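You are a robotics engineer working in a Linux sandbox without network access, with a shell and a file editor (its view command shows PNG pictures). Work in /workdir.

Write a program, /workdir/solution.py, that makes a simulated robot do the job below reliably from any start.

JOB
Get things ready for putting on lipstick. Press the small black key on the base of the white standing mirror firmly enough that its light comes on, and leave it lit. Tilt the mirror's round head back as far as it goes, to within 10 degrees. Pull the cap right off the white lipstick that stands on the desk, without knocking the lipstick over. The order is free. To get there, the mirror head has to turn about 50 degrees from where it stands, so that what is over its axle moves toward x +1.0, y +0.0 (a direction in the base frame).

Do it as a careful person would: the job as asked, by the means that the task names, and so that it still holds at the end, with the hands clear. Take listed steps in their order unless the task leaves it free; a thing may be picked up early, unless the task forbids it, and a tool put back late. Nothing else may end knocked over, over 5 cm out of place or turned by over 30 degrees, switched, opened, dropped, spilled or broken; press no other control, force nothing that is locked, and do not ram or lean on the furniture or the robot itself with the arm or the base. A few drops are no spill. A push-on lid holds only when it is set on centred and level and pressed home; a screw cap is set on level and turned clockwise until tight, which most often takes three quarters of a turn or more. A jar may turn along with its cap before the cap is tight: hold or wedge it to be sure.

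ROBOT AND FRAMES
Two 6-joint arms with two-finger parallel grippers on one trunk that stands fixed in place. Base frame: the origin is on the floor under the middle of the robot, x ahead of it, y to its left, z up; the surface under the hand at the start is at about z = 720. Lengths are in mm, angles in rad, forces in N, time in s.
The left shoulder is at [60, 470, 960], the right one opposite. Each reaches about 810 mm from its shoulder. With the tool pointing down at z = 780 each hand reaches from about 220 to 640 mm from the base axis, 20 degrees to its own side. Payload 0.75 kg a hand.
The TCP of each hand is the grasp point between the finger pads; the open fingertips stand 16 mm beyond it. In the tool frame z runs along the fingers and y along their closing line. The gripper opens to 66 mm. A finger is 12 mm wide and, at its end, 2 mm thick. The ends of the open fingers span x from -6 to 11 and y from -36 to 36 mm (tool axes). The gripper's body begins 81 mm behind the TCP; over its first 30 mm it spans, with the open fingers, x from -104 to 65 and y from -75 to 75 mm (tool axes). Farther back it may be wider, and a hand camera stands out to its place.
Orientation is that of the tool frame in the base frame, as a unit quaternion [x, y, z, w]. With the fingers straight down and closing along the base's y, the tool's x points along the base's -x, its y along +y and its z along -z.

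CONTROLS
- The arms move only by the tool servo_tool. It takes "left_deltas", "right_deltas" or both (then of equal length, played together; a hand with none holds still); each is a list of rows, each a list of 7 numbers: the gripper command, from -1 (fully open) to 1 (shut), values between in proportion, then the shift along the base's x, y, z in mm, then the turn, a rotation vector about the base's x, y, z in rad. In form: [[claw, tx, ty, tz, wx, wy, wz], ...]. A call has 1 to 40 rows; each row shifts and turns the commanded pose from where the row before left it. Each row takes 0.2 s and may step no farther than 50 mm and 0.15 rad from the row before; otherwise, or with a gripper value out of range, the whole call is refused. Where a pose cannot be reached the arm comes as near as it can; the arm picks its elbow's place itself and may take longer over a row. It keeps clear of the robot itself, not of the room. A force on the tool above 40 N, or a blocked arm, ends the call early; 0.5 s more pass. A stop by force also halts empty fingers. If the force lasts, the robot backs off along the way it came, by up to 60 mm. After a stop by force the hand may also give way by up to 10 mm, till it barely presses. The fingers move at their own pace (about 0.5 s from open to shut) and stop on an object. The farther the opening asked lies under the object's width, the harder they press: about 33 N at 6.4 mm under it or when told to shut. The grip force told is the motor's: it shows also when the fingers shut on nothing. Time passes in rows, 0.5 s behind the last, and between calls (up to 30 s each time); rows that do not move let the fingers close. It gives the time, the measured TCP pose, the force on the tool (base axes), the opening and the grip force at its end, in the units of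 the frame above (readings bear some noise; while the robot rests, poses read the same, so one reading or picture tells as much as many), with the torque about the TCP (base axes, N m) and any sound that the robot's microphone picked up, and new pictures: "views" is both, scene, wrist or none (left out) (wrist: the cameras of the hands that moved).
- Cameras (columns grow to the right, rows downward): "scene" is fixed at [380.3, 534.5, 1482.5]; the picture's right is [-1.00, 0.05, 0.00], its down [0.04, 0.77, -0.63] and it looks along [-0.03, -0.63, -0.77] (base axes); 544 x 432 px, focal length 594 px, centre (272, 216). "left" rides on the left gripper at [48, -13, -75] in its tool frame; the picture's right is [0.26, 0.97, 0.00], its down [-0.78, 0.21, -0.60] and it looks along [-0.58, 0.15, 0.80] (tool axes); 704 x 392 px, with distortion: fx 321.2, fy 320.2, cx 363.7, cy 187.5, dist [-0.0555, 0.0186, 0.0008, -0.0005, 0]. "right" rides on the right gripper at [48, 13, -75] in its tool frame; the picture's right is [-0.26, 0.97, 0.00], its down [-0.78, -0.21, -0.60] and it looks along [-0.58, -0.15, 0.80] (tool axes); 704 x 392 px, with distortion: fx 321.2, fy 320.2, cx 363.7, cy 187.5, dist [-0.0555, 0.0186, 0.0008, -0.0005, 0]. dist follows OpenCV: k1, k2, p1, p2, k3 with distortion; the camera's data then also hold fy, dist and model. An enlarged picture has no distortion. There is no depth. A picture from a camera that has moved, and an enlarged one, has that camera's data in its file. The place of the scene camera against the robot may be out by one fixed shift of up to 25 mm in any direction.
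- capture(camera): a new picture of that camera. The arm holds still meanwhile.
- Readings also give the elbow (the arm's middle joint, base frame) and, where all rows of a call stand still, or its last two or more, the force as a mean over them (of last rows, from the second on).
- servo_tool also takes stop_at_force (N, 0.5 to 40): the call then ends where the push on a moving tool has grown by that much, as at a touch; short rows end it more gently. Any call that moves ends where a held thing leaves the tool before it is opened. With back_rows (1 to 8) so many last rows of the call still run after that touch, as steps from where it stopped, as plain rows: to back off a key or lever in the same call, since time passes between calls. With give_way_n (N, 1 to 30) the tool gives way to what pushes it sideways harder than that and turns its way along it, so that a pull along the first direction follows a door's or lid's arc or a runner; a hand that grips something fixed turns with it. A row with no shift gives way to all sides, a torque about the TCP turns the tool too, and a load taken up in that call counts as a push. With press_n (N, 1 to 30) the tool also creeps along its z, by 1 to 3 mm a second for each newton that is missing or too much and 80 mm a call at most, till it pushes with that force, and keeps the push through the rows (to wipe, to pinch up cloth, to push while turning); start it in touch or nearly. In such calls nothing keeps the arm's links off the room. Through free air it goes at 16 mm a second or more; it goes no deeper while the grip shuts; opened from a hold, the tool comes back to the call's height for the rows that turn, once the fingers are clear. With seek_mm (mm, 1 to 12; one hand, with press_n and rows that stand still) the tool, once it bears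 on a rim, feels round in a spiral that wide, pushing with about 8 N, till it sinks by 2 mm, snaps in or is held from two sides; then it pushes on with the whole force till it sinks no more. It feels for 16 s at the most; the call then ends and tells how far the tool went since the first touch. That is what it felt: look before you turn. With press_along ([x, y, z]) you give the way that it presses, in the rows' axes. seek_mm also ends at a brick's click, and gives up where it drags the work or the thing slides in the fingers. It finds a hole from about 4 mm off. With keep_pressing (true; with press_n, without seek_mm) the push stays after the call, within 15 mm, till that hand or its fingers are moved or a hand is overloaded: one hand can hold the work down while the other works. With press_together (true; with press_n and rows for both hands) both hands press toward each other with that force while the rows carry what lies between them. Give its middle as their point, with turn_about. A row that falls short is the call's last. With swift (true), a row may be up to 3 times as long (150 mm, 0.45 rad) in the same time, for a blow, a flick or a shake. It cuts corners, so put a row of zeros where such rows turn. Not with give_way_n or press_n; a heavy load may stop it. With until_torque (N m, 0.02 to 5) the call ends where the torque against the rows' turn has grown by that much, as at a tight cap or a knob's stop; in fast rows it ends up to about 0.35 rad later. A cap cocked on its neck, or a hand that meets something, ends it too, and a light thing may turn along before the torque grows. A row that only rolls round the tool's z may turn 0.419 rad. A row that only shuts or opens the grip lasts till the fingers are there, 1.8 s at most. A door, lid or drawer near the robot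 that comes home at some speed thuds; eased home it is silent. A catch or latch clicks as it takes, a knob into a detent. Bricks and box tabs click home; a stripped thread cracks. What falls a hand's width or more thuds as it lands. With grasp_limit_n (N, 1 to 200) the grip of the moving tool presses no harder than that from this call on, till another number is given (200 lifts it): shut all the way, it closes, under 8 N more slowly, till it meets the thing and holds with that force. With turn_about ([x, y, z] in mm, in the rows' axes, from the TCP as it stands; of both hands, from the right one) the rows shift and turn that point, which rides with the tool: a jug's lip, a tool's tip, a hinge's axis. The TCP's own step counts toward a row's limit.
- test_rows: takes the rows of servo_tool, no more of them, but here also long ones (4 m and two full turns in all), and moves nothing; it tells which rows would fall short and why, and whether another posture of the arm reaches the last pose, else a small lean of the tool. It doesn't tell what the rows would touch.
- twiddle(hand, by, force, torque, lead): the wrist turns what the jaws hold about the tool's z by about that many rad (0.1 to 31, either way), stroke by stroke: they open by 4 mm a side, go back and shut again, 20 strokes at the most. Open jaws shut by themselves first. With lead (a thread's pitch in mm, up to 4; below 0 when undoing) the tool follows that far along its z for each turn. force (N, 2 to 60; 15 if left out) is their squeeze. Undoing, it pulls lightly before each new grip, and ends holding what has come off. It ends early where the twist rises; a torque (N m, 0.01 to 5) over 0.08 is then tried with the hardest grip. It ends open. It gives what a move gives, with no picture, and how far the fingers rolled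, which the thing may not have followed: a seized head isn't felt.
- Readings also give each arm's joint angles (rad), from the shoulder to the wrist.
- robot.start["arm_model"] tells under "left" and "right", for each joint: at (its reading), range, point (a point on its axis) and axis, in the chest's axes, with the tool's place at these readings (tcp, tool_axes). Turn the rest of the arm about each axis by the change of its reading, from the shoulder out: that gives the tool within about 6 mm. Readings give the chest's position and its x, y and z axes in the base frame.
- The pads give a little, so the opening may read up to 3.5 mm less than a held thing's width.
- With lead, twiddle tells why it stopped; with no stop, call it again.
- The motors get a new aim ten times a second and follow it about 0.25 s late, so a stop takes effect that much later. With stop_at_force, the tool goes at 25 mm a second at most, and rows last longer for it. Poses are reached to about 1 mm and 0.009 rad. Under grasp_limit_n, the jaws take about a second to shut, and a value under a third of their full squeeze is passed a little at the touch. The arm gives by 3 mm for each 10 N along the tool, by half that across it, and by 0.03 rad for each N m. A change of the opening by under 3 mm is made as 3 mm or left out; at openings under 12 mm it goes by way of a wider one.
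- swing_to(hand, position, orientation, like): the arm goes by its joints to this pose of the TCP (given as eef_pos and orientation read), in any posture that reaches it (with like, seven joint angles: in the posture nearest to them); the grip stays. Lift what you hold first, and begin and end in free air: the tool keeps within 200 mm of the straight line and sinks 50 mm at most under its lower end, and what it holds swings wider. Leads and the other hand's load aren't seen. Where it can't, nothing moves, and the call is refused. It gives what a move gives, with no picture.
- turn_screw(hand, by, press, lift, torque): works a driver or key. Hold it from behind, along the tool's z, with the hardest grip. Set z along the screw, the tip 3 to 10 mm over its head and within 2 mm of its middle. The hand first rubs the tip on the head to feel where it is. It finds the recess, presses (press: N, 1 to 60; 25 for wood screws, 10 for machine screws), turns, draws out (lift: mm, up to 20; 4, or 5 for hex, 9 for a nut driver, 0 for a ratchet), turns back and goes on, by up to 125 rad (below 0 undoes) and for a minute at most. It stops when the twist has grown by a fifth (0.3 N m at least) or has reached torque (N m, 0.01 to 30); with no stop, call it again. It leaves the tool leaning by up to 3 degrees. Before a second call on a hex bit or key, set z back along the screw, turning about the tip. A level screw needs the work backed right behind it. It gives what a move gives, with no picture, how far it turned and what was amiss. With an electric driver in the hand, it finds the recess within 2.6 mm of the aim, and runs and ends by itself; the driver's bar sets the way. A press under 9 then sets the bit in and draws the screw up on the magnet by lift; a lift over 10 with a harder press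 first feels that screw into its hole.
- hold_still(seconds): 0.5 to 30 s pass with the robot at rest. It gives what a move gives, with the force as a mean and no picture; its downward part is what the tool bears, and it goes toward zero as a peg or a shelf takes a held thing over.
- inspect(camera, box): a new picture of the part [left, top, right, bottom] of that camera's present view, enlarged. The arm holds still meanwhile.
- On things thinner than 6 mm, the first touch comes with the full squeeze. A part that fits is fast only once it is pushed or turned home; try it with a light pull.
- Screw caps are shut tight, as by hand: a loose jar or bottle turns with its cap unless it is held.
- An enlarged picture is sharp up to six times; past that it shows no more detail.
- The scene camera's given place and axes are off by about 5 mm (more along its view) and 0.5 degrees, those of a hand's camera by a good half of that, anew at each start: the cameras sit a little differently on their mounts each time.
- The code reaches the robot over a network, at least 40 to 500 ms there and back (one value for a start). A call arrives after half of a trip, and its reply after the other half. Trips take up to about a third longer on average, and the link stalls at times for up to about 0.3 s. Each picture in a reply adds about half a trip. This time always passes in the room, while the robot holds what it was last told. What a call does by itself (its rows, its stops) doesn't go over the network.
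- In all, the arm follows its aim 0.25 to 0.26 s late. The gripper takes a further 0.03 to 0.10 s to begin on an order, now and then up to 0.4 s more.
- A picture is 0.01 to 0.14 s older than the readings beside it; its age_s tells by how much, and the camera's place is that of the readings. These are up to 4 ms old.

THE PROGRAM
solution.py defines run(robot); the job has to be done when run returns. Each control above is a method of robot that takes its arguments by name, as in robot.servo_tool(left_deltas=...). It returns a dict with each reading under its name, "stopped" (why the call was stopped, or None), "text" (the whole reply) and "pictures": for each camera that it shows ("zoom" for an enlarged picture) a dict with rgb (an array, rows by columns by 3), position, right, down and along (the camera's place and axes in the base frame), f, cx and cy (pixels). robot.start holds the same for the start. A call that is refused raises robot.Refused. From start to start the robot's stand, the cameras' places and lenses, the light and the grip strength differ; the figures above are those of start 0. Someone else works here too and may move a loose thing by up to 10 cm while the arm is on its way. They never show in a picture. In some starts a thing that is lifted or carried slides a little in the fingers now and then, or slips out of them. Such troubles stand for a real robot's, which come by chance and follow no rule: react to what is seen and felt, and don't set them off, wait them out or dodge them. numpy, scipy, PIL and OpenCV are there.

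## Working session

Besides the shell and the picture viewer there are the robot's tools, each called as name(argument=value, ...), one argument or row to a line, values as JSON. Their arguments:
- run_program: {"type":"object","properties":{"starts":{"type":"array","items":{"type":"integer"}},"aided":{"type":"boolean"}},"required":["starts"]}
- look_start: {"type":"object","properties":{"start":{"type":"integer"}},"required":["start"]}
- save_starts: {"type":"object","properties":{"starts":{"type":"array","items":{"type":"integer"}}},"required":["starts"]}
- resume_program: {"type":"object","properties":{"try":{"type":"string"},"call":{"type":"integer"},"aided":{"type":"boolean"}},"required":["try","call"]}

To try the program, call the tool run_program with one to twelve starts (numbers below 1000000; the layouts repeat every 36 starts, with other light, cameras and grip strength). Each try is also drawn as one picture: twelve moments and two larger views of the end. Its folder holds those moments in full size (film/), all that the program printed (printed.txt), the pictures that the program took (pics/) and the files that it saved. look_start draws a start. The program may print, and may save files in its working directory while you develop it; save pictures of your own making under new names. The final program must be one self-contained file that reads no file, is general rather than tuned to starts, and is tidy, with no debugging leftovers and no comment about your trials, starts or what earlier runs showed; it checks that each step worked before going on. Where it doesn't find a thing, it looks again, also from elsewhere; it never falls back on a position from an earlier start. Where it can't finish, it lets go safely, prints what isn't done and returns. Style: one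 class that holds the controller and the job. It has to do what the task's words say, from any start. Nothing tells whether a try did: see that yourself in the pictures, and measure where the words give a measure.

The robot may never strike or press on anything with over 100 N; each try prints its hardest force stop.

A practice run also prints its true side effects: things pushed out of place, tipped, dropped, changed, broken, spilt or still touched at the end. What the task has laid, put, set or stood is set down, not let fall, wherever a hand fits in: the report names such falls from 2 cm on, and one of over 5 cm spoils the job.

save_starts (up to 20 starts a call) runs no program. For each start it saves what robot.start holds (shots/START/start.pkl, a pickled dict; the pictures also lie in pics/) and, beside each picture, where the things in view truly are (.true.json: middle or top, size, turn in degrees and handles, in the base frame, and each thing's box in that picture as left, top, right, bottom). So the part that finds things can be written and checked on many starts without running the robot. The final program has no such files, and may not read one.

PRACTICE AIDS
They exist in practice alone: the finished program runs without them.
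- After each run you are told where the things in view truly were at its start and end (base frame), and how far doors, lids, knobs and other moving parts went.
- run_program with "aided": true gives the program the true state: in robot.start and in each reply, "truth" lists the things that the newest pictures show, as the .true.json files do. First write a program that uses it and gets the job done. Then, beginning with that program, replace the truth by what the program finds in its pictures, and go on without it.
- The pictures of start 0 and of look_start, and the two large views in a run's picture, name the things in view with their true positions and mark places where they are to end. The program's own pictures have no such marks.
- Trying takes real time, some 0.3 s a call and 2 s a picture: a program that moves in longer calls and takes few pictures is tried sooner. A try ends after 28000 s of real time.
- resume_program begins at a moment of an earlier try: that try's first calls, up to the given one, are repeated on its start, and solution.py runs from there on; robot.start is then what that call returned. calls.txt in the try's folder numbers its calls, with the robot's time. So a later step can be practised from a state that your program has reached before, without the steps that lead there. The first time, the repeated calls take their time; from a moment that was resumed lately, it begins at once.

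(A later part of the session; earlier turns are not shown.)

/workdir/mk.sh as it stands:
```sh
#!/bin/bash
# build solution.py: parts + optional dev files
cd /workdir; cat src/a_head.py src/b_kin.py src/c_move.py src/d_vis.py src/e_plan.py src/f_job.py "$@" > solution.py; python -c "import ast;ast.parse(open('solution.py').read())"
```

```bash
cd /workdir && cat src/f_job.py; cat dev/wrap.py dev/x3.py dev/x4.py dev/sum.sh
```

```text
    # ---------------------------------------------------------------- finding things

    def look(self, hand):
        self.loosen(self.slot[hand][9:15], [.5] * 3 + [.0015] * 3)
        self.views = self.views[-5:] + [self.make_view(hand, self.robot.capture(camera=hand)["pictures"][hand])]
        return self.views[-1]

    def look_at(self, hand, thing, gaze):
        """A view of a thing from one side: azimuth, pitch and distance."""
        middle = self.place(thing)[0] + (100 if thing == "mirror" else 35) * UP
        self.travel(hand, self.gaze(hand, middle, *gaze))
        return self.look(hand)

    def park(self, hand):
        q = self.solve(hand, np.array([HIGH_X, 240 * SIDE[hand], HIGH_Z]), pointing(0, 90))[0]
        if self.miss(hand, q) > 20:
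            self.travel(hand, q)

    def scan(self, hand, thing):
        """Looks over the desk from high up until a thing is found."""
        for y, azimuth, pitch in ((150, 0, 90), (50, 0, 90), (280, 0, 90), (150, -25, 85), (150, 25, 85), (-30, 0, 90)):
            q, room = self.solve(hand, np.array([HIGH_X, y * SIDE[hand], HIGH_Z]), pointing(azimuth * SIDE[hand], pitch))
            if room > 0 and self.gap(hand, q) > 15:
                self.travel(hand, q)
                if self.search(self.look(hand), thing):
                    return
        raise RuntimeError(f"the {thing} wasn't found")

    def study(self, hand, thing, gazes):
        """Looks at a thing from several sides, and anew if it isn't where it was. Gives the last view."""
        self.park(other(hand))
        if thing not in self.known:
            self.scan(hand, thing)
        for _ in range(4):
            hits = 0
            for gaze in gazes:
                view = self.look_at(hand, thing, gaze)
                if self.match(view, thing):
                    hits += 1
                elif self.search(view, thing):
                    hits = 0
                if thing != "mirror" and "mirror" in self.known:
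                    self.match(view, "mirror")
            if thing not in view["found"]:
                self.scan(hand, thing)
            elif hits >= 2:
                return view
        raise RuntimeError(f"the {thing} couldn't be made out")

    def confirm(self, hand, thing):
        """Makes sure that a thing is still in its place, from a picture that may show little of it."""
        view = self.look(hand)
        if not self.accept(view, thing, *self.align(view, thing, self.state, self.cov, least=14)):
            raise RuntimeError(f"the {thing} wasn't where it had been")

    # ---------------------------------------------------------------- the light

    def brightness(self, view, points):
        """The median grey level at points of the mirror."""
        foot, axes = self.place("mirror")
        uv = self.project(view, foot + points @ axes.T)
        levels = self.lookup(view["picture"]["rgb"].mean(2), uv)[self.lookup(view["free"], uv)]
        if len(levels) < 5:
            raise RuntimeError("too little of the mirror is in view")
        return np.median(levels)

    def is_lit(self):
        """Unlit, the upright ring round the glass is clearly darker than the top of the base; lit, it is brighter."""
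        view = self.study("left", "mirror", [(-40, 80, 330), (30, 75, 300), (0, 65, 250)])
        back = turn(self.tilt() * LEFT) @ AHEAD
        ring = self.brightness(view, AXLE - HEAD_HALF * back + np.mean(RING_RADII) * spokes(back, 36))
        self.lit = ring > .92 * self.brightness(view, BASE_H * UP + 56 * spokes(UP, 36))
        return self.lit

    def key_pose(self, frame, back, up):
        foot, axes = self.place("mirror")
        return foot + axes @ KEY - frame @ TIP - back * unit(frame[..., 2] * [1, 1, 0]) + up * UP, frame

    def plan_press(self):
        """The tool's axes that leave most room at the key."""
        azimuth, pitch = (grid.ravel() for grid in np.mgrid[-60:61:10, 38:60:4])
        frames = pointing(azimuth, pitch)
        q, room = self.solve("left", *self.key_pose(frames, 0, np.array([0, 12])[:, None, None]))
        room, gap = room.min(0), self.gap("left", q, 0, skip=("base", "desk")).min(0)
        best = np.argmax(np.minimum(gap, 22) + 80 * np.minimum(room, .2) + pitch / 10 - np.abs(azimuth) / 30)
        if room[best] < 0 or gap[best] < 4:
            raise RuntimeError("the key is out of reach")
        return frames[best]

    def press_key(self):
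        """Presses the key with the shut fingertips, harder and harder till it clicks."""
        self.study("left", "mirror", [(-10, 60, 230), (-25, 55, 190)])
        frame = self.plan_press()
        self.travel("left", self.solve("left", *self.key_pose(frame, 30, 25))[0])
        self.confirm("left", "mirror")
        self.grip("left", 0)
        self.slide("left", *self.key_pose(frame, 0, 9), tolerance=1.5)
        self.confirm("left", "mirror")
        self.sounds = ""
        self.slide("left", *self.key_pose(frame, 0, 2), pace=3, tolerance=1.5)
        for force in range(2, 30, 3):
            self.slide("left", *self.key_pose(frame, 0, -1), pace=3, push=-force, tolerance=2.5)
            if "click" in self.sounds and force >= self.key_force:
                break
        self.lit, self.key_force = "click" in self.sounds, force + 6
        self.shift("left", 4 * UP, pace=2, tolerance=9)
        self.slide("left", *self.key_pose(frame, 0, 14), pace=4, tolerance=4)
        self.slide("left", *self.key_pose(frame, 30, 25), tolerance=9)
        self.grip("left", FULL_OPEN)
        self.loosen(self.slot["mirror"], [3, 3, .02, 0])

    # ---------------------------------------------------------------- the lipstick

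    def is_uncapped(self):
        """Whether the white body stands on the desk with nothing but the golden sleeve above it."""
        def warmth(heights, radius):
            foot = self.place("body")[0]
            wall = radius * turn(np.outer([-.7, 0, .7], UP)) @ unit((self.camera(view)[0] - foot) * [1, 1, 0])
            return sample(view["tones"], self.project(view, foot + heights[:, None, None] * UP + wall))[..., 1]

        if self.cap_spot is None:
            return False
        self.park("left")
        for gaze in ((50, 60, 200), (20, 55, 170), (70, 55, 170)):
            view = self.look_at("right", "body", gaze)
            if self.match(view, "body"):
                sleeve = warmth(BODY_H + np.linspace(.2, .85, 5) * SLEEVE_H, SLEEVE_R).max(1)
                if sleeve.min() > np.median(warmth(np.linspace(8, 20, 4), STICK_R)) + .24:
                    return True
        return False

    def grasp_pose(self, where, way, back=0.0, up=0.0, move=0.0):
        """The tool's pose for a grasp from a direction (azimuth, pitch), after the lipstick has made a move."""
        (foot, axes), frame = self.place("stick"), pointing(*way)
        return foot + move + where[0] * axes[:, 2] + (where[1] - back) * heading(way[0]) + up * UP - frame @ TIP, frame

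    def grasps(self, hand, where, pitches, stops, clutter):
        """The better ways to a grasp: their costs, directions, and joint readings at each stop (back, up, move)."""
        ways = azimuth, pitch = np.reshape(np.meshgrid(np.arange(-100, 101, 5), pitches), (2, -1))
        q, room = zip(*(self.solve(hand, *self.grasp_pose(where, ways, *stop)) for stop in stops))
        q, room = np.stack(q, 1), np.min(room, axis=0)
        gap = self.gap(hand, q, NARROW, skip=("stick", "cap", "desk", other(hand))).min(1)
        gap = np.minimum(gap, self.clutter_gap(hand, q, clutter).min(1) + 5)
        costs = np.maximum(20 - gap, 0) + 100 * np.maximum(.15 - room, 0) + np.abs(pitch - pitches[0]) / 5
        costs += np.maximum(np.abs(azimuth) - 50, 0) / 4
        order = [i for i in np.argsort(costs) if room[i] > .02 and gap[i] > 5][:100]
        return costs[order], ways.T[order], q[order]

    def plan_grasps(self, clutter, move=0.0):
        """The cost and the directions of the best pair of grasps: right hand on the body, left hand on the cap."""
        stops = [(0, 0, move), (30, 15, move), (0, CAP_LIFT, move), (CAP_ASIDE, -BODY_H, move)]
        holds = zip(*self.grasps("right", HOLD, (35,), stops[:2], clutter))
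        costs, pulls, q = self.grasps("left", PULL, (48, 42, 54, 36, 30), stops, clutter)
        centres, radii = self.hand_balls("left", q, NARROW)
        best = np.inf, None, None
        for cost, hold, held in holds if len(q) else ():
            gaps = (self.ball_distance(centres, *self.hand_balls("right", held[0], 2 * STICK_R)) - radii).min((1, 2))
            totals = cost + costs + 3 * np.maximum(12 - gaps, 0) + np.where(gaps > 4, 0, np.inf)
            if totals.min() < best[0]:
                best = totals.min(), hold, pulls[np.argmin(totals)]
        return best

    def take(self, hand, where, way, opening):
        """Goes to a grasp on the lipstick, looking again at each stop, and shuts the fingers on it."""
        self.travel(hand, self.solve(hand, *self.grasp_pose(where, way, 40, 45))[0])
        self.confirm(hand, "stick")
        self.grip(hand, opening)
        self.slide(hand, *self.grasp_pose(where, way, 25, 12), tolerance=3)
        self.confirm(hand, "stick")
        self.slide(hand, *self.grasp_pose(where, way), pace=5, tolerance=1.5)
        self.confirm(hand, "stick")
        self.settle(hand, self.solve(hand, *self.grasp_pose(where, way))[0], 1.5)
        self.seize(hand, "the lipstick")

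    def withdraw(self, hand, opening):
        """Lets go of the lipstick or its cap and backs the fingers away."""
        if self.push[hand]:
            self.shift(hand, 0 * UP, pace=3, tolerance=9)
        self.grip(hand, opening)
        back = -unit(self.pose(hand)[1][:, 2] * [1, 1, 0])
        self.shift(hand, 22 * back + 14 * UP, pace=5, tolerance=9)
        self.shift(hand, 18 * back + 36 * UP, pace=12, tolerance=9)
        self.grip(hand, FULL_OPEN)

    def fetch(self, clutter):
        """Draws the lipstick along the desk to a near place where both hands can get at it."""
        best = np.inf, None, None
        for move in sorted(np.mgrid[-120:91:30, -120:151:30].reshape(2, -1).T @ np.eye(2, 3), key=np.linalg.norm):
            cost = np.linalg.norm(move) / 4
            if cost < best[0]:
                stops = [(30, 15, 0), (0, 0, 0), (0, 0, move / 2), (0, 0, move), (30, 15, move)]
                costs, ways, _ = self.grasps("right", HOLD, (35,), stops, clutter)
                cost += costs[0] + self.plan_grasps(clutter, move)[0] if len(costs) else np.inf
                if cost < best[0]:
                    best = cost, move, ways[0]
        cost, move, way = best
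        if np.isinf(cost):
            raise RuntimeError("the two hands can't both get at the lipstick")
        self.take("right", HOLD, way, FULL_OPEN)
        self.shift("right", move - UP, pace=5, push=-3, tolerance=3)
        self.state[self.slot["stick"][:3]] += move
        self.loosen(self.slot["stick"], [5, 5, .5, .01, .01])
        self.withdraw("right", 44)

    def pull_cap(self, seat, frame):
        """With both hands on the lipstick, pulls harder and harder till the cap gives, then lifts it off its sleeve."""
        def rise():
            if not self.holds("right"):
                self.grip("right", 44)
            if not all(map(self.holds, HANDS)):
                raise RuntimeError("a grip slipped while the cap was pulled")
            return (self.pose("left")[0] - seat)[2]

        self.sounds, force = "", 0
        while "pop" not in self.sounds and rise() < 6:
            force += 2
            if force > 32:
                raise RuntimeError("the cap didn't come loose")
            if force > -self.push["right"]:
                self.follow("right", [self.joints("right")] * 2, -force - 4)
            self.follow("left", [self.solve("left", seat + (rise() + 1) * UP, frame)[0]], force)
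        while (height := rise()) < SLEEVE_H:
            self.slide("left", seat + (height + 14) * UP, frame, pace=5, tolerance=3 if height + 14 < SLEEVE_H else 5)
            if rise() < height + 1:
                raise RuntimeError("the cap stuck on its sleeve")
        self.slide("left", seat + CAP_LIFT * UP, frame, pace=5, tolerance=5)

    def set_down(self, rest, frame):
        """Lowers the cap in short steps till it is at its rest or, having slid in the fingers, is stopped sooner."""
        heights = [np.inf] * 3 + [(self.pose("left")[0] - rest)[2]]
        while self.holds("left") and heights[-1] > 0 and heights[-4] - heights[-1] > 2:
            self.follow("left", [self.solve("left", rest + max(heights[-1] - 4, -2) * UP, frame)[0]])
            heights.append((self.pose("left")[0] - rest)[2])

    def uncap(self):
        """The right hand holds the body down while the left pulls the cap off and stands it on the desk."""
        self.study("right", "stick", [(20, 75, 300), (70, 70, 230), (40, 60, 170)])
        self.study("left", "stick", [(-30, 65, 260), (-50, 55, 180)])
        clutter = self.map_clutter()
        cost, hold, pull = self.plan_grasps(clutter)
        self.park("left")
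        if np.isinf(cost):
            self.fetch(clutter)
            return
        self.take("right", HOLD, hold, FULL_OPEN)
        self.shift("right", -UP, pace=3, push=-6, tolerance=2.5)
        self.loosen(self.slot["stick"], [1.5, 1.5, .5, .03, .03])
        self.take("left", PULL, pull, NARROW)
        (rest, frame), aside = self.pose("left"), -CAP_ASIDE * heading(pull[0])
        self.cap_spot = self.place("stick")[0] + aside
        self.loosen(self.slot["stick"], [3, 3, .5, .01, .01])
        try:
            self.pull_cap(rest, frame)
            self.shift("left", .6 * aside, tolerance=5)
            rest = rest + aside - BODY_H * UP
            self.slide("left", rest + 24 * UP, frame, pace=10, tolerance=4)
        finally:
            self.set_down(rest, frame)
            self.withdraw("left", NARROW)
            self.withdraw("right", 44)

    # ---------------------------------------------------------------- the mirror's head

    def is_tilted(self):
        view = self.study("left", "mirror", [(-40, 70, 300), (-10, 65, 260)])
        return self.match(view, "head") and self.tilt() > FULL_TILT - np.radians(6)

    def rim_pose(self, way, tilt, back=0.0):
        """The tool's pose on the head's rim. The way is the side, and the degrees from the top and of the tool's pitch."""
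        (side, angle, pitch), (foot, axes) = way, self.place("mirror")
        head, frame = axes @ turn(np.multiply.outer(tilt, LEFT)), pointing(-90 * side, pitch)
        point = (HEAD_R - 1) * np.array([0, side * np.sin(np.radians(angle)), np.cos(np.radians(angle))])
        return foot + axes @ AXLE + head @ (point - back * frame[:, 2]), head @ frame

    def plan_tilt(self):
        """The hand and the way onto the rim that leave most room over the whole turn."""
        tilts, plans = np.linspace(self.tilt(), FULL_TILT, 5), []
        for hand, side in SIDE.items():
            for way in ((side, angle, pitch) for angle in (40, 48, 56) for pitch in (15, 25, 35, 45)):
                q, room = self.solve(hand, *map(np.concatenate, zip(self.rim_pose(way, tilts), self.rim_pose(way, tilts, 45))))
                gap = self.gap(hand, q, FULL_OPEN, skip=("head", other(hand))).min()
                if room.min() > .02 and gap > 5:
                    slant = abs(90 - way[1] - way[2])
                    plans.append((min(gap, 20) + 60 * min(room.min(), .25) - slant / 5 + 2 * side, hand, way))
        if not plans:
            raise RuntimeError("the mirror's head is out of reach")
        return max(plans)[1:]

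    def turn_head(self):
        """Takes the head by its rim and leads it round its axle to the stop."""
        hand, way = self.plan_tilt()
        self.park(other(hand))
        self.travel(hand, self.solve(hand, *self.rim_pose(way, self.tilt(), 70))[0])
        self.confirm(hand, "head")
        self.slide(hand, *self.rim_pose(way, self.tilt(), 25), tolerance=3)
        self.confirm(hand, "head")
        self.slide(hand, *self.rim_pose(way, self.tilt()), pace=5)
        self.seize(hand, "the mirror's rim")
        self.loosen(self.slot["mirror"], [3, 3, .02, .08])
        for tilts in np.array_split(np.linspace(self.tilt(), FULL_TILT, 25)[1:], 6):
            self.follow(hand, self.solve(hand, *self.rim_pose(way, tilts))[0])
            self.state[self.slot["mirror"][3]] = tilts[-1]
        self.grip(hand, FULL_OPEN)
        self.slide(hand, *self.rim_pose(way, FULL_TILT, 55), tolerance=9)

    # ---------------------------------------------------------------- the whole job

    def draw_back(self, hand):
        """Takes a hand straight from its first place to where nothing on the desk can be in its way."""
        self.make_view(hand, self.robot.start["pictures"][hand])
        tcp, frame = self.pose(hand)
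        self.slide(hand, np.array([HIGH_X, tcp[1], max(tcp[2], HIGH_Z)]), frame, pace=28, tolerance=30)

    def let_go(self, hand):
        """Opens the fingers and backs them away if they are near something."""
        if self.opening[hand] < FULL_OPEN or self.gap(hand, self.joints(hand), skip=(other(hand),)) < 25:
            self.shift(hand, 0 * UP, pace=3, tolerance=9)
            self.grip(hand, max(self.opening[hand], NARROW))
            self.shift(hand, -45 * self.pose(hand)[1][:, 2] + 5 * UP, tolerance=9)
            self.grip(hand, FULL_OPEN)

    def safely(self, action, *arguments):
        """Runs an action and tells whether it got through."""
        try:
            action(*arguments)
        except (RuntimeError, np.linalg.LinAlgError, self.robot.Refused) as error:
            print("Trouble:", error)
            return False
        return True

    def clear_hands(self):
        for action in (self.let_go, self.park):
            for hand in HANDS:
                self.safely(action, hand)

    def achieve(self, is_done, act, tries=4):
        """Acts and checks by turns until a step is seen to be done."""
        for left in range(tries, -1, -1):
            try:
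                if is_done():
                    return True
                if left:
                    act()
            except (RuntimeError, np.linalg.LinAlgError, self.robot.Refused) as error:
                print("Trouble:", error)
                self.clear_hands()
        return False

    def run(self):
        for hand in HANDS:
            self.safely(self.draw_back, hand)
        for name, is_done, act in (("lighting the mirror", self.is_lit, self.press_key),
                                   ("pulling the lipstick's cap off", self.is_uncapped, self.uncap),
                                   ("tilting the mirror's head back", self.is_tilted, self.turn_head)):
            if not self.achieve(is_done, act):
                print("Not done:", name)
        self.clear_hands()

import time, pickle
np.set_printoptions(precision=1, suppress=True, linewidth=170)
class Dev(LipstickJob):
    n = 0; quiet = False; pend = None
    def __init__(s, robot):
        super().__init__(robot); pickle.dump(dict(robot.start), open('start.pkl', 'wb'))
    def accept(s, view, thing, share, state, cov):
        view.setdefault('log', []).append('%s %.2f' % (thing[:4], share)); r = super().accept(view, thing, share, state, cov)
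        s.dump(view); return r
    def look(s, hand):
        s.flush(); t = time.process_time()
        before = dict(state=s.state.copy(), cov=s.cov.copy(), known=set(s.known), lit=s.lit, reply={k: v for k, v in s.reply.items() if k not in ('pictures',)})
        cap = s.robot.capture(camera=hand); s.truth(cap.get('truth'))
        s.loosen(s.slot[hand][9:15], [.5] * 3 + [.0015] * 3); v = s.make_view(hand, cap['pictures'][hand]); s.views = s.views[-5:] + [v]; s.n += 1; v['n'] = s.n; s.pend = v; v['t'] = t
        before['picture'] = v['picture']; pickle.dump((hand, before), open('v%02d.pkl' % s.n, 'wb')); s.dump(v)
        return v
    def truth(s, things):
        if not hasattr(s, 'seen'): s.seen = {t['name']: np.array(t['centre']) for t in s.robot.start.get('truth') or []}
        for t in things or []:
            c = np.array(t['centre']); o = s.seen.setdefault(t['name'], c)
            if np.linalg.norm(c - o) > 4 and t['name'] != 'lid': s.note('MOVED', t['name'], o, '->', c, t.get('yaw'), t.get('tilt')); s.seen[t['name']] = c
    def dump(s, v):
        if 'n' not in v: return
        im = v['picture']['rgb'].copy()
        for th in v['found']:
            P, _, _, sh = s.outline(v, th, s.state)
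            for u in s.project(v, P)[sh]: cv2.circle(im, tuple((u * 8).round().astype(int).tolist()), 8, (255, 0, 0), -1, cv2.LINE_AA, 3)
        cv2.putText(im, '%d %s %s' % (v['n'], v['hand'][0], ' '.join(v.get('log', []))), (5, 380), 0, .6, (255, 255, 0), 1)
        cv2.imwrite('o%02d.jpg' % v['n'], im[..., ::-1])
    def flush(s):
        v = s.pend; s.pend = None
        if v: s.note('v%02d' % v['n'], v['hand'][0], ' '.join(v.get('log', [])), '| M', s.state[s.slot['mirror']] * [1, 1, 57.3, 57.3], 'L', s.state[s.slot['stick']][:3], 'd %.1f' % s.desk())
    def note(s, *a):
        s.flush()
        with open('log.txt', 'a') as f: print('%5.1f' % s.reply['t'], *a, file=f)
    def tip(s, hand):
        p, R = s.pose(hand); return p + R @ TIP
    def servo(s, hand, steps):
        s.flush(); s.calls = getattr(s, 'calls', 0) + 1
        try: super().servo(hand, steps)
        finally:
            if s.reply['stopped'] or 'hear' in s.reply['text']: s.note('REPLY', s.reply['stopped'], [l for l in s.reply['text'].split('\n') if 'hear' in l], s.tip(hand))
    def settle(s, hand, q, tolerance=1.0):
        a = s.miss(hand, q); c = s.calls; super().settle(hand, q, tolerance)
        if tolerance < 4.5: s.note('settle', hand[0], '%.1f -> %.1f in %d' % (a, s.miss(hand, q), s.calls - c), 'tip', s.tip(hand), 'push', s.push[hand], 'F', s.reply[hand + '_ft_force'], s.reply[hand + '_wrist_torque'])
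    def brightness(s, view, points):
        r = super().brightness(view, points); s.note('glow', int(r)); return r
    def is_uncapped(s):
        r = super().is_uncapped(); s.note('uncapped', r); return r
    def follow(s, hand, path, push=0.0):
        q0, s0 = s.joints(hand), s.slack[hand].copy(); r = super().follow(hand, path, push)
        with open('joints.txt', 'a') as f: print('%5.1f' % s.reply['t'], hand[0], len(path), 'want', np.round(1e3 * (path[-1] - q0)).astype(int), 'err', np.round(1e3 * (path[-1] - s.joints(hand))).astype(int), 'slack', np.round(1e3 * s0).astype(int), np.round(1e3 * s.slack[hand]).astype(int), 'miss %.1f' % s.miss(hand, path[-1]), file=f)
        if push > 0 or push < 0 and s.opening['right'] > 0: s.note('push', hand[0], push, s.tip(hand), s.reply[hand + '_ft_force'])
        if s.watch and s.holds('right') and s.holds('left') and hand == 'left': s.watch_cap()
        return r
    watch = False
    def watch_cap(s):
        c = s.robot.capture(camera='left'); T = {t['name']: t for t in c.get('truth') or []}
        cap, body = T.get('white-cased pink lipstick cap'), T.get('white-cased pink lipstick')
        tip = s.tip('left'); s.tip0 = getattr(s, 'tip0', None) if getattr(s, 'tip0', None) is not None else tip
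        if cap: s.note('CAP rise %.1f' % (tip - s.tip0)[2], 'side', (tip - s.tip0)[:2], 'cap', cap['centre'][2] - 771, 'slid %.1f' % ((tip - s.tip0)[2] - cap['centre'][2] + 771), 'tilt', cap['tilt'], 'body', body and (body['centre'][2], body['tilt']), 'open', s.reply['left_opening'], s.reply['left_gripper_force'])
    def plan_tilt(s):
        r = super().plan_tilt(); s.note('plan_tilt', r); return r
    def plan_grasps(s, clutter, move=0.0):
        r = super().plan_grasps(clutter, move)
        if np.ndim(move) == 0: s.note('plan_grasps', '%.1f' % r[0], r[1], r[2]); np.save('clutter%d.npy' % s.n, clutter.data)
        return r
    def fetch(s, clutter):
        s.note('FETCH'); super().fetch(clutter)
    def grip(s, hand, opening):
        super().grip(hand, opening)
        if opening == 0: s.note('grip', hand[0], s.reply[hand + '_opening'], s.reply[hand + '_gripper_force'], s.tip(hand))
    def clear_hands(s):
        s.note('CLEAR'); super().clear_hands()
def run(robot):
    j = Dev(robot)
    try:
        j.run()
    finally:
        j.flush()
def run(robot):
    j = Dev(robot); j.watch = True
    try:
        j.run()
    finally:
        j.flush()
#!/bin/bash
# short summary of runs with prefix $1
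for d in /workdir/runs/$1*; do echo "== ${d##*/}: glow$(grep glow $d/log.txt | sed 's/.*glow//' | tr -d '\n') min $(grep -oE '(stic|mirr|body|head) 0\.[1-9][0-9]' $d/log.txt | sort -k2 | head -3 | tr '\n' ' ') plan $(grep plan_grasps $d/log.txt | sed 's/.*plan_grasps//' | tr -d '\n') slid $(grep -oE 'slid [-0-9.]+' $d/log.txt | cut -c6- | sort -n | sed -n '1p;$p' | tr '\n' ' ') tilt $(grep CAP $d/log.txt | grep -oE 'tilt [0-9]+' | cut -c6- | sort -n | tail -1) views $(ls $d/v*.pkl | wc -l)"; grep -E 'MOVED|REPLY stop|thud' $d/log.txt | grep -vE 'lipstick cap.*742|key|head' | cut -c1-150; cut -c1-200 $d/printed.txt; done
```

```bash
cd /workdir && ./mk.sh dev/wrap.py dev/x4.py && wc -l solution.py
```

```text
1164 solution.py
```

run_program(
  starts=[310101,277778,114569,81234,5,321212,332323,343434],
  aided=true,
)

```text
start 310101: the program ran to its end; ended at 200 s after 162 calls; force stops 0; side effects: none; picture: runs/022_start310101/film.png
truly, at the start (base frame, mm): mirror light key middle [388.0, 130.0, 738.0], slid to -0.0 (shut 0.0, open 2.0); mirror head middle [431.0, 130.0, 930.0], turned to 10.0 degrees (shut -10.0, open 60.0); white-cased pink lipstick middle [420.0, -110.0, 735.0], turned 0.0 degrees; lighted mirror middle [430.0, 130.0, 831.0], turned -90.0 degrees; white-cased pink lipstick cap middle [420.0, -110.0, 771.0], turned 0.0 degrees; micellar water bottle middle [500.0, 380.0, 786.0], turned 80.0 degrees; foundation brush middle [600.0, 361.0, 804.0], turned -9.0 degrees; powder brush middle [560.0, 270.0, 736.0], turned 4.0 degrees; foundation pump middle [625.0, -22.0, 826.0], slid to -0.0 (shut 0.0, open 5.0); eyeshadow brush middle [633.0, 400.0, 804.0], turned 110.0 degrees; lipstick stand middle [525.0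, -30.0, 739.0], turned 0.0 degrees; tumbler middle [605.0, 390.0, 766.0], turned 0.0 degrees; foundation bottle middle [625.0, -20.0, 767.0], turned 0.0 degrees; dip dish middle [510.0, 490.0, 735.0], turned 0.0 degrees
truly, at the end (base frame, mm): mirror light key middle [387.0, 131.0, 738.0], slid to -0.0 (shut 0.0, open 2.0); mirror head middle [430.0, 131.0, 929.0], turned to 59.5 degrees (shut -10.0, open 60.0); white-cased pink lipstick middle [422.0, -109.0, 735.0], turned 3.0 degrees; lighted mirror middle [429.0, 131.0, 831.0], turned -91.0 degrees; white-cased pink lipstick sleeve middle [422.0, -109.0, 767.0], turned to 3.4 degrees (shut 0.0, open 540.0); white-cased pink lipstick bullet middle [422.0, -109.0, 764.0], slid to 0.1 (shut -1.0, open 23.0); white-cased pink lipstick cap middle [372.0, -68.0, 742.0], turned 2.0 degrees; micellar water bottle middle [500.0, 380.0, 786.0], turned 80.0 degrees; foundation brush middle [600.0, 361.0, 804.0], turned -9.0 degrees; white basket middle [550.0, -210.0, 748.0], turned 3.0 degrees
truly, parts that move: mirror light key slides from 0 (shut) to 2 (open) mm: -0 at the start, -0 to 1.1 on the way, -0 at the end; mirror head turns from -10 (shut) to 60 (open) degrees: 10 at the start, 10 to 59.5 on the way, 59.5 at the end; foundation pump slides from 0 (shut) to 5 (open) mm: -0 at the start, -0 to -0 on the way, -0 at the end; white-cased pink lipstick sleeve turns from 0 (shut) to 540 (open) degrees: 0.1 at the start, 0.1 to 3.4 on the way, 3.4 at the end; white-cased pink lipstick bullet slides from -1 (shut) to 23 (open) mm: 0.1 at the start, 0.1 to 0.1 on the way, 0.1 at the end; face drawer slides from 0 (shut) to 320 (open) mm: 0 at the start, 0 to 0 on the way, 0 at the end

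start 277778: the program ran to its end; ended at 261 s after 194 calls; force stops 0; side effects: none; picture: runs/022_start277778/film.png
truly, at the start (base frame, mm): mirror light key middle [388.0, 80.0, 738.0], slid to -0.0 (shut 0.0, open 2.0); mirror head middle [431.0, 80.0, 930.0], turned to 10.0 degrees (shut -10.0, open 60.0); white-cased pink lipstick middle [420.0, -160.0, 735.0], turned 0.0 degrees; lighted mirror middle [430.0, 80.0, 831.0], turned -90.0 degrees; lid middle [500.0, 330.0, 847.0], turned 80.0 degrees; white-cased pink lipstick cap middle [420.0, -160.0, 771.0], turned 0.0 degrees; micellar water bottle middle [500.0, 330.0, 786.0], turned 80.0 degrees; foundation brush middle [600.0, 311.0, 804.0], turned -9.0 degrees; blending brush middle [582.0, 359.0, 804.0], turned -130.0 degrees; powder brush middle [560.0, 220.0, 736.0], turned 4.0 degrees; lipstick stand middle [525.0, -80.0, 739.0], turned 0.0 degrees; foundation pump middle [625.0, -72.0, 826.0], slid to -0.0 (shut 0.0, open 5.0); eyeshadow brush middle [633.0, 350.0, 804.0], turned 110.0 degrees; tumbler middle [605.0, 340.0, 766.0], turned 0.0 degrees
truly, at the end (base frame, mm): mirror light key middle [383.0, 82.0, 738.0], slid to -0.0 (shut 0.0, open 2.0); mirror head middle [426.0, 84.0, 929.0], turned to 53.9 degrees (shut -10.0, open 60.0); white-cased pink lipstick middle [421.0, -159.0, 735.0], turned 0.0 degrees; white-cased pink lipstick sleeve middle [421.0, -159.0, 767.0], turned to -0.0 degrees (shut 0.0, open 540.0); white-cased pink lipstick bullet middle [421.0, -159.0, 764.0], slid to -0.0 (shut -1.0, open 23.0); white-cased pink lipstick cap middle [376.0, -113.0, 742.0], turned 0.0 degrees; lighted mirror middle [425.0, 84.0, 831.0], turned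 -88.0 degrees; micellar water bottle middle [500.0, 330.0, 786.0], turned 80.0 degrees; foundation brush middle [600.0, 311.0, 804.0], turned -9.0 degrees; white basket middle [550.0, -260.0, 748.0], turned 3.0 degrees; lipstick stand middle [525.0, -80.0, 739.0], turned 0.0 degrees
truly, parts that move: mirror light key slides from 0 (shut) to 2 (open) mm: -0 at the start, -0 to 1.1 on the way, -0 at the end; mirror head turns from -10 (shut) to 60 (open) degrees: 10 at the start, 10 to 53.9 on the way, 53.9 at the end; foundation pump slides from 0 (shut) to 5 (open) mm: -0 at the start, -0 to -0 on the way, -0 at the end; white-cased pink lipstick sleeve turns from 0 (shut) to 540 (open) degrees: -0 at the start, -0 to -0 on the way, -0 at the end; white-cased pink lipstick bullet slides from -1 (shut) to 23 (open) mm: -0 at the start, -0 to -0 on the way, -0 at the end; face drawer slides from 0 (shut) to 320 (open) mm: 0 at the start, 0 to 0 on the way, 0 at the end

start 114569: the program ran to its end; ended at 231 s after 151 calls; force stops 0; side effects: none; picture: runs/022_start114569/film.png
truly, at the start (base frame, mm): mirror light key middle [388.0, 180.0, 738.0], slid to -0.0 (shut 0.0, open 2.0); mirror head middle [431.0, 180.0, 930.0], turned to 10.0 degrees (shut -10.0, open 60.0); white-cased pink lipstick middle [420.0, -60.0, 735.0], turned 0.0 degrees; lid middle [500.0, 430.0, 847.0], turned 80.0 degrees; white-cased pink lipstick cap middle [420.0, -60.0, 771.0], turned 0.0 degrees; lighted mirror middle [430.0, 180.0, 831.0], turned -90.0 degrees; micellar water bottle middle [500.0, 430.0, 786.0], turned 80.0 degrees; foundation brush middle [600.0, 411.0, 804.0], turned -9.0 degrees; blending brush middle [582.0, 459.0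, 804.0], turned -130.0 degrees; lipstick stand middle [525.0, 20.0, 739.0], turned 0.0 degrees; foundation pump middle [625.0, 28.0, 826.0], slid to -0.0 (shut 0.0, open 5.0); powder brush middle [560.0, 320.0, 736.0], turned 4.0 degrees; eyeshadow brush middle [633.0, 450.0, 804.0], turned 110.0 degrees; tumbler middle [605.0, 440.0, 766.0], turned 0.0 degrees; white basket middle [550.0, -160.0, 748.0], turned 3.0 degrees; foundation bottle middle [625.0, 30.0, 767.0], turned 0.0 degrees
truly, at the end (base frame, mm): mirror light key middle [383.0, 180.0, 738.0], slid to -0.0 (shut 0.0, open 2.0); mirror head middle [426.0, 180.0, 929.0], turned to 57.5 degrees (shut -10.0, open 60.0); white-cased pink lipstick middle [421.0, -60.0, 735.0], turned 2.0 degrees; lighted mirror middle [425.0, 180.0, 831.0], turned -89.0 degrees; white-cased pink lipstick sleeve middle [421.0, -60.0, 767.0], turned to 0.1 degrees (shut 0.0, open 540.0); white-cased pink lipstick bullet middle [421.0, -61.0, 764.0], slid to 0.0 (shut -1.0, open 23.0); white-cased pink lipstick cap middle [368.0, -24.0, 742.0], turned 3.0 degrees; micellar water bottle middle [500.0, 430.0, 786.0], turned 80.0 degrees; white basket middle [550.0, -160.0, 748.0], turned 3.0 degrees
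truly, parts that move: mirror light key slides from 0 (shut) to 2 (open) mm: -0 at the start, -0 to 1.1 on the way, -0 at the end; mirror head turns from -10 (shut) to 60 (open) degrees: 10 at the start, 10 to 57.5 on the way, 57.5 at the end; foundation pump slides from 0 (shut) to 5 (open) mm: -0 at the start, -0 to -0 on the way, -0 at the end; white-cased pink lipstick sleeve turns from 0 (shut) to 540 (open) degrees: 0.1 at the start, -0 to 0.2 on the way, 0.1 at the end; white-cased pink lipstick bullet slides from -1 (shut) to 23 (open) mm: 0 at the start, 0 to 0 on the way, 0 at the end; face drawer slides from 0 (shut) to 320 (open) mm: 0 at the start, 0 to 0 on the way, 0 at the end

start 81234: the program ran to its end; ended at 262 s after 150 calls; force stops 0; side effects: none; picture: runs/022_start81234/film.png
truly, at the start (base frame, mm): mirror light key middle [388.0, 80.0, 738.0], slid to -0.0 (shut 0.0, open 2.0); mirror head middle [431.0, 80.0, 930.0], turned to 10.0 degrees (shut -10.0, open 60.0); white-cased pink lipstick middle [420.0, -160.0, 735.0], turned 0.0 degrees; lid middle [500.0, 330.0, 847.0], turned 80.0 degrees; white-cased pink lipstick cap middle [420.0, -160.0, 771.0], turned 0.0 degrees; lighted mirror middle [430.0, 80.0, 831.0], turned -90.0 degrees; micellar water bottle middle [500.0, 330.0, 786.0], turned 80.0 degrees; foundation brush middle [600.0, 311.0, 804.0], turned -9.0 degrees; blending brush middle [582.0, 359.0, 804.0], turned -130.0 degrees; lipstick stand middle [525.0, -80.0, 739.0], turned 0.0 degrees; foundation pump middle [625.0, -72.0, 826.0], slid to -0.0 (shut 0.0, open 5.0); powder brush middle [560.0, 220.0, 736.0], turned 4.0 degrees; eyeshadow brush middle [633.0, 350.0, 804.0],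 turned 110.0 degrees
truly, at the end (base frame, mm): mirror light key middle [388.0, 81.0, 738.0], slid to -0.0 (shut 0.0, open 2.0); mirror head middle [431.0, 81.0, 929.0], turned to 59.2 degrees (shut -10.0, open 60.0); white-cased pink lipstick middle [425.0, -157.0, 735.0], turned 1.0 degrees; lid middle [500.0, 330.0, 847.0], turned 80.0 degrees; white-cased pink lipstick sleeve middle [425.0, -157.0, 767.0], turned to 0.7 degrees (shut 0.0, open 540.0); white-cased pink lipstick bullet middle [425.0, -158.0, 764.0], slid to 0.0 (shut -1.0, open 23.0); white-cased pink lipstick cap middle [371.0, -118.0, 742.0], turned 6.0 degrees; lighted mirror middle [430.0, 81.0, 831.0], turned -91.0 degrees; micellar water bottle middle [500.0, 330.0, 786.0], turned 80.0 degrees; foundation brush middle [600.0, 311.0, 804.0], turned -9.0 degrees; white basket middle [550.0, -260.0, 748.0], turned 3.0 degrees; lipstick stand middle [525.0, -80.0, 739.0], turned 0.0 degrees; powder brush middle [560.0, 220.0, 736.0], turned 4.0 degrees; dip dish middle [510.0, 440.0, 735.0], turned 0.0 degrees; eyeshadow brush middle [633.0, 350.0, 804.0], turned 110.0 degrees
truly, parts that move: mirror light key slides from 0 (shut) to 2 (open) mm: -0 at the start, -0 to 1 on the way, -0 at the end; mirror head turns from -10 (shut) to 60 (open) degrees: 10 at the start, 10 to 59.2 on the way, 59.2 at the end; foundation pump slides from 0 (shut) to 5 (open) mm: -0 at the start, -0 to -0 on the way, -0 at the end; white-cased pink lipstick sleeve turns from 0 (shut) to 540 (open) degrees: 0 at the start, 0 to 0.8 on the way, 0.7 at the end; white-cased pink lipstick bullet slides from -1 (shut) to 23 (open) mm: 0 at the start, 0 to 0 on the way, 0 at the end; lip drawer slides from 0 (shut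) to 320 (open) mm: 320 at the start, 320 to 320 on the way, 320 at the end; face drawer slides from 0 (shut) to 320 (open) mm: 0 at the start, 0 to 0 on the way, 0 at the end; eye drawer slides from 0 (shut) to 320 (open) mm: 0 at the start, 0 to 0 on the way, 0 at the end

start 5: the program ran to its end; ended at 242 s after 163 calls; force stops 0; side effects: none; picture: runs/022_start5/film.png
truly, at the start (base frame, mm): mirror light key middle [388.0, 180.0, 738.0], slid to -0.0 (shut 0.0, open 2.0); mirror head middle [431.0, 180.0, 930.0], turned to 10.0 degrees (shut -10.0, open 60.0); white-cased pink lipstick middle [420.0, -60.0, 735.0], turned 0.0 degrees; white-cased pink lipstick cap middle [420.0, -60.0, 771.0], turned 0.0 degrees; foundation pump middle [625.0, 28.0, 826.0], slid to -0.0 (shut 0.0, open 5.0); lipstick stand middle [525.0, 20.0, 739.0], turned 0.0 degrees; lighted mirror middle [430.0, 180.0, 831.0], turned -90.0 degrees; white basket middle [550.0, -160.0, 748.0], turned 3.0 degrees; foundation bottle middle [625.0, 30.0, 767.0], turned 0.0 degrees
truly, at the end (base frame, mm): mirror light key middle [386.0, 181.0, 738.0], slid to -0.0 (shut 0.0, open 2.0); mirror head middle [428.0, 180.0, 929.0], turned to 59.1 degrees (shut -10.0, open 60.0); white-cased pink lipstick middle [420.0, -58.0, 735.0], turned 0.0 degrees; lighted mirror middle [428.0, 180.0, 831.0], turned -91.0 degrees; lid middle [500.0, 430.0, 847.0], turned 80.0 degrees; white-cased pink lipstick sleeve middle [420.0, -58.0, 767.0], turned to 0.0 degrees (shut 0.0, open 540.0); white-cased pink lipstick bullet middle [420.0, -59.0, 764.0], slid to 0.0 (shut -1.0, open 23.0); white-cased pink lipstick cap middle [373.0, -17.0, 742.0], turned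 0.0 degrees; micellar water bottle middle [500.0, 430.0, 786.0], turned 80.0 degrees; foundation brush middle [600.0, 411.0, 804.0], turned -9.0 degrees; white basket middle [550.0, -160.0, 748.0], turned 3.0 degrees
truly, parts that move: mirror light key slides from 0 (shut) to 2 (open) mm: -0 at the start, -0 to 0.8 on the way, -0 at the end; mirror head turns from -10 (shut) to 60 (open) degrees: 10 at the start, 10 to 59.1 on the way, 59.1 at the end; foundation pump slides from 0 (shut) to 5 (open) mm: -0 at the start, -0 to -0 on the way, -0 at the end; white-cased pink lipstick sleeve turns from 0 (shut) to 540 (open) degrees: 0 at the start, 0 to 0 on the way, 0 at the end; white-cased pink lipstick bullet slides from -1 (shut) to 23 (open) mm: 0 at the start, 0 to 0 on the way, 0 at the end; face drawer slides from 0 (shut) to 320 (open) mm: 0 at the start, 0 to 0 on the way, 0 at the end; eye drawer slides from 0 (shut) to 320 (open) mm: 0 at the start, 0 to 0 on the way, 0 at the end

start 321212: the program ran to its end; ended at 226 s after 159 calls; force stops 0; side effects: none; picture: runs/022_start321212/film.png
truly, at the start (base frame, mm): mirror light key middle [388.0, 80.0, 738.0], slid to -0.0 (shut 0.0, open 2.0); mirror head middle [431.0, 80.0, 930.0], turned to 10.0 degrees (shut -10.0, open 60.0); white-cased pink lipstick middle [420.0, -160.0, 735.0], turned 0.0 degrees; white-cased pink lipstick cap middle [420.0, -160.0, 771.0], turned 0.0 degrees; lighted mirror middle [430.0, 80.0, 831.0], turned -90.0 degrees; lid middle [500.0, 330.0, 847.0], turned 80.0 degrees; micellar water bottle middle [500.0, 330.0, 786.0], turned 80.0 degrees; lipstick stand middle [525.0, -80.0, 739.0], turned 0.0 degrees; foundation pump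 middle [625.0, -72.0, 826.0], slid to -0.0 (shut 0.0, open 5.0); foundation brush middle [600.0, 311.0, 804.0], turned -9.0 degrees; white basket middle [550.0, -260.0, 748.0], turned 3.0 degrees; blending brush middle [582.0, 359.0, 804.0], turned -130.0 degrees; powder brush middle [560.0, 220.0, 736.0], turned 4.0 degrees; foundation bottle middle [625.0, -70.0, 767.0], turned 0.0 degrees; eyeshadow brush middle [633.0, 350.0, 804.0], turned 110.0 degrees; tumbler middle [605.0, 340.0, 766.0], turned 0.0 degrees
truly, at the end (base frame, mm): mirror light key middle [386.0, 82.0, 738.0], slid to -0.0 (shut 0.0, open 2.0); mirror head middle [429.0, 81.0, 929.0], turned to 59.4 degrees (shut -10.0, open 60.0); white-cased pink lipstick middle [421.0, -158.0, 735.0], turned 1.0 degrees; white-cased pink lipstick sleeve middle [421.0, -158.0, 767.0], turned to 0.1 degrees (shut 0.0, open 540.0); white-cased pink lipstick bullet middle [421.0, -158.0, 764.0], slid to 0.0 (shut -1.0, open 23.0); white-cased pink lipstick cap middle [373.0, -114.0, 742.0], turned 2.0 degrees; lighted mirror middle [428.0, 81.0, 831.0], turned -90.0 degrees; micellar water bottle middle [500.0, 330.0, 786.0], turned 80.0 degrees; foundation brush middle [600.0, 311.0, 804.0], turned -9.0 degrees; white basket middle [550.0, -260.0, 748.0], turned 3.0 degrees; lipstick stand middle [525.0, -80.0, 739.0], turned 0.0 degrees
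truly, parts that move: mirror light key slides from 0 (shut) to 2 (open) mm: -0 at the start, -0 to 1 on the way, -0 at the end; mirror head turns from -10 (shut) to 60 (open) degrees: 10 at the start, 10 to 59.4 on the way, 59.4 at the end; foundation pump slides from 0 (shut) to 5 (open) mm: -0 at the start, -0 to -0 on the way, -0 at the end; white-cased pink lipstick sleeve turns from 0 (shut) to 540 (open) degrees: 0 at the start, 0 to 0.1 on the way, 0.1 at the end; white-cased pink lipstick bullet slides from -1 (shut) to 23 (open) mm: 0 at the start, 0 to 0 on the way, 0 at the end

start 332323: the program ran to its end; ended at 207 s after 162 calls; force stops 0; side effects: none; picture: runs/022_start332323/film.png
truly, at the start (base frame, mm): mirror light key middle [388.0, 130.0, 738.0], slid to -0.0 (shut 0.0, open 2.0); mirror head middle [431.0, 130.0, 930.0], turned to 10.0 degrees (shut -10.0, open 60.0); white-cased pink lipstick middle [420.0, -110.0, 735.0], turned 0.0 degrees; white-cased pink lipstick cap middle [420.0, -110.0, 771.0], turned 0.0 degrees; lipstick stand middle [525.0, -30.0, 739.0], turned 0.0 degrees; foundation pump middle [625.0, -22.0, 826.0], slid to -0.0 (shut 0.0, open 5.0); lighted mirror middle [430.0, 130.0, 831.0], turned -90.0 degrees; lid middle [500.0, 380.0, 847.0], turned 80.0 degrees; white basket middle [550.0, -210.0, 748.0], turned 3.0 degrees; foundation bottle middle [625.0, -20.0, 767.0], turned 0.0 degrees; micellar water bottle middle [500.0, 380.0, 786.0], turned 80.0 degrees
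truly, at the end (base frame, mm): mirror light key middle [388.0, 130.0, 738.0], slid to -0.0 (shut 0.0, open 2.0); mirror head middle [430.0, 130.0, 929.0], turned to 59.1 degrees (shut -10.0, open 60.0); white-cased pink lipstick middle [422.0, -107.0, 735.0], turned 4.0 degrees; lid middle [500.0, 380.0, 847.0], turned 80.0 degrees; lighted mirror middle [430.0, 130.0, 831.0], turned -90.0 degrees; white-cased pink lipstick sleeve middle [422.0, -107.0, 767.0], turned to -0.0 degrees (shut 0.0, open 540.0); white-cased pink lipstick bullet middle [422.0, -107.0, 764.0], slid to -0.0 (shut -1.0, open 23.0); white-cased pink lipstick cap middle [370.0, -71.0, 742.0], turned 4.0 degrees; micellar water bottle middle [500.0, 380.0, 786.0], turned 80.0 degrees; foundation brush middle [600.0, 361.0, 804.0], turned -9.0 degrees; white basket middle [550.0, -210.0, 748.0], turned 3.0 degrees
truly, parts that move: mirror light key slides from 0 (shut) to 2 (open) mm: -0 at the start, -0 to 1 on the way, -0 at the end; mirror head turns from -10 (shut) to 60 (open) degrees: 10 at the start, 10 to 59.1 on the way, 59.1 at the end; foundation pump slides from 0 (shut) to 5 (open) mm: -0 at the start, -0 to -0 on the way, -0 at the end; white-cased pink lipstick sleeve turns from 0 (shut) to 540 (open) degrees: 0 at the start, 0 to 0.1 on the way, -0 at the end; white-cased pink lipstick bullet slides from -1 (shut) to 23 (open) mm: 0 at the start, 0 to 0 on the way, -0 at the end; face drawer slides from 0 (shut) to 320 (open) mm: 0 at the start, 0 to 0 on the way, 0 at the end

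start 343434: the program ran to its end; ended at 196 s after 152 calls; force stops 0; side effects: none; picture: runs/022_start343434/film.png
truly, at the start (base frame, mm): mirror light key middle [388.0, 130.0, 738.0], slid to -0.0 (shut 0.0, open 2.0); mirror head middle [431.0, 130.0, 930.0], turned to 10.0 degrees (shut -10.0, open 60.0); white-cased pink lipstick middle [420.0, -110.0, 735.0], turned 0.0 degrees; lid middle [500.0, 380.0, 847.0], turned 80.0 degrees; micellar water bottle middle [500.0, 380.0, 786.0], turned 80.0 degrees; lighted mirror middle [430.0, 130.0, 831.0], turned -90.0 degrees; foundation brush middle [600.0, 361.0, 804.0], turned -9.0 degrees; blending brush middle [582.0, 409.0, 804.0], turned -130.0 degrees; white-cased pink lipstick cap middle [420.0, -110.0, 771.0], turned 0.0 degrees; eyeshadow brush middle [633.0, 400.0, 804.0], turned 110.0 degrees; powder brush middle [560.0, 270.0, 736.0], turned 4.0 degrees; tumbler middle [605.0, 390.0, 766.0], turned 0.0 degrees; dip dish middle [510.0, 490.0, 735.0], turned 0.0 degrees; lid middle [615.0, 510.0, 768.0], turned 70.0 degrees; makeup sponge middle [490.0, 575.0, 731.0]; lipstick stand middle [525.0, -30.0, 739.0], turned 0.0 degrees
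truly, at the end (base frame, mm): mirror light key middle [384.0, 133.0, 738.0], slid to -0.0 (shut 0.0, open 2.0); mirror head middle [426.0, 132.0, 929.0], turned to 57.3 degrees (shut -10.0, open 60.0); white-cased pink lipstick middle [421.0, -109.0, 735.0], turned 0.0 degrees; lighted mirror middle [426.0, 132.0, 831.0], turned -92.0 degrees; white-cased pink lipstick sleeve middle [421.0, -109.0, 767.0], turned to 1.2 degrees (shut 0.0, open 540.0); white-cased pink lipstick bullet middle [421.0, -109.0, 764.0], slid to 0.0 (shut -1.0, open 23.0); white-cased pink lipstick cap middle [370.0, -70.0, 742.0], turned 8.0 degrees; micellar water bottle middle [500.0, 380.0, 786.0], turned 80.0 degrees; white basket middle [550.0, -210.0, 748.0], turned 3.0 degrees; foundation brush middle [600.0, 361.0, 804.0], turned -9.0 degrees
truly, parts that move: mirror light key slides from 0 (shut) to 2 (open) mm: -0 at the start, -0 to 0.9 on the way, -0 at the end; mirror head turns from -10 (shut) to 60 (open) degrees: 10 at the start, 10 to 57.3 on the way, 57.3 at the end; foundation pump slides from 0 (shut) to 5 (open) mm: -0 at the start, -0 to -0 on the way, -0 at the end; white-cased pink lipstick sleeve turns from 0 (shut) to 540 (open) degrees: 0.1 at the start, -0 to 1.2 on the way, 1.2 at the end; white-cased pink lipstick bullet slides from -1 (shut) to 23 (open) mm: 0 at the start, 0 to 0 on the way, 0 at the end; face drawer slides from 0 (shut) to 320 (open) mm: 0 at the start, 0 to 0 on the way, 0 at the end
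```

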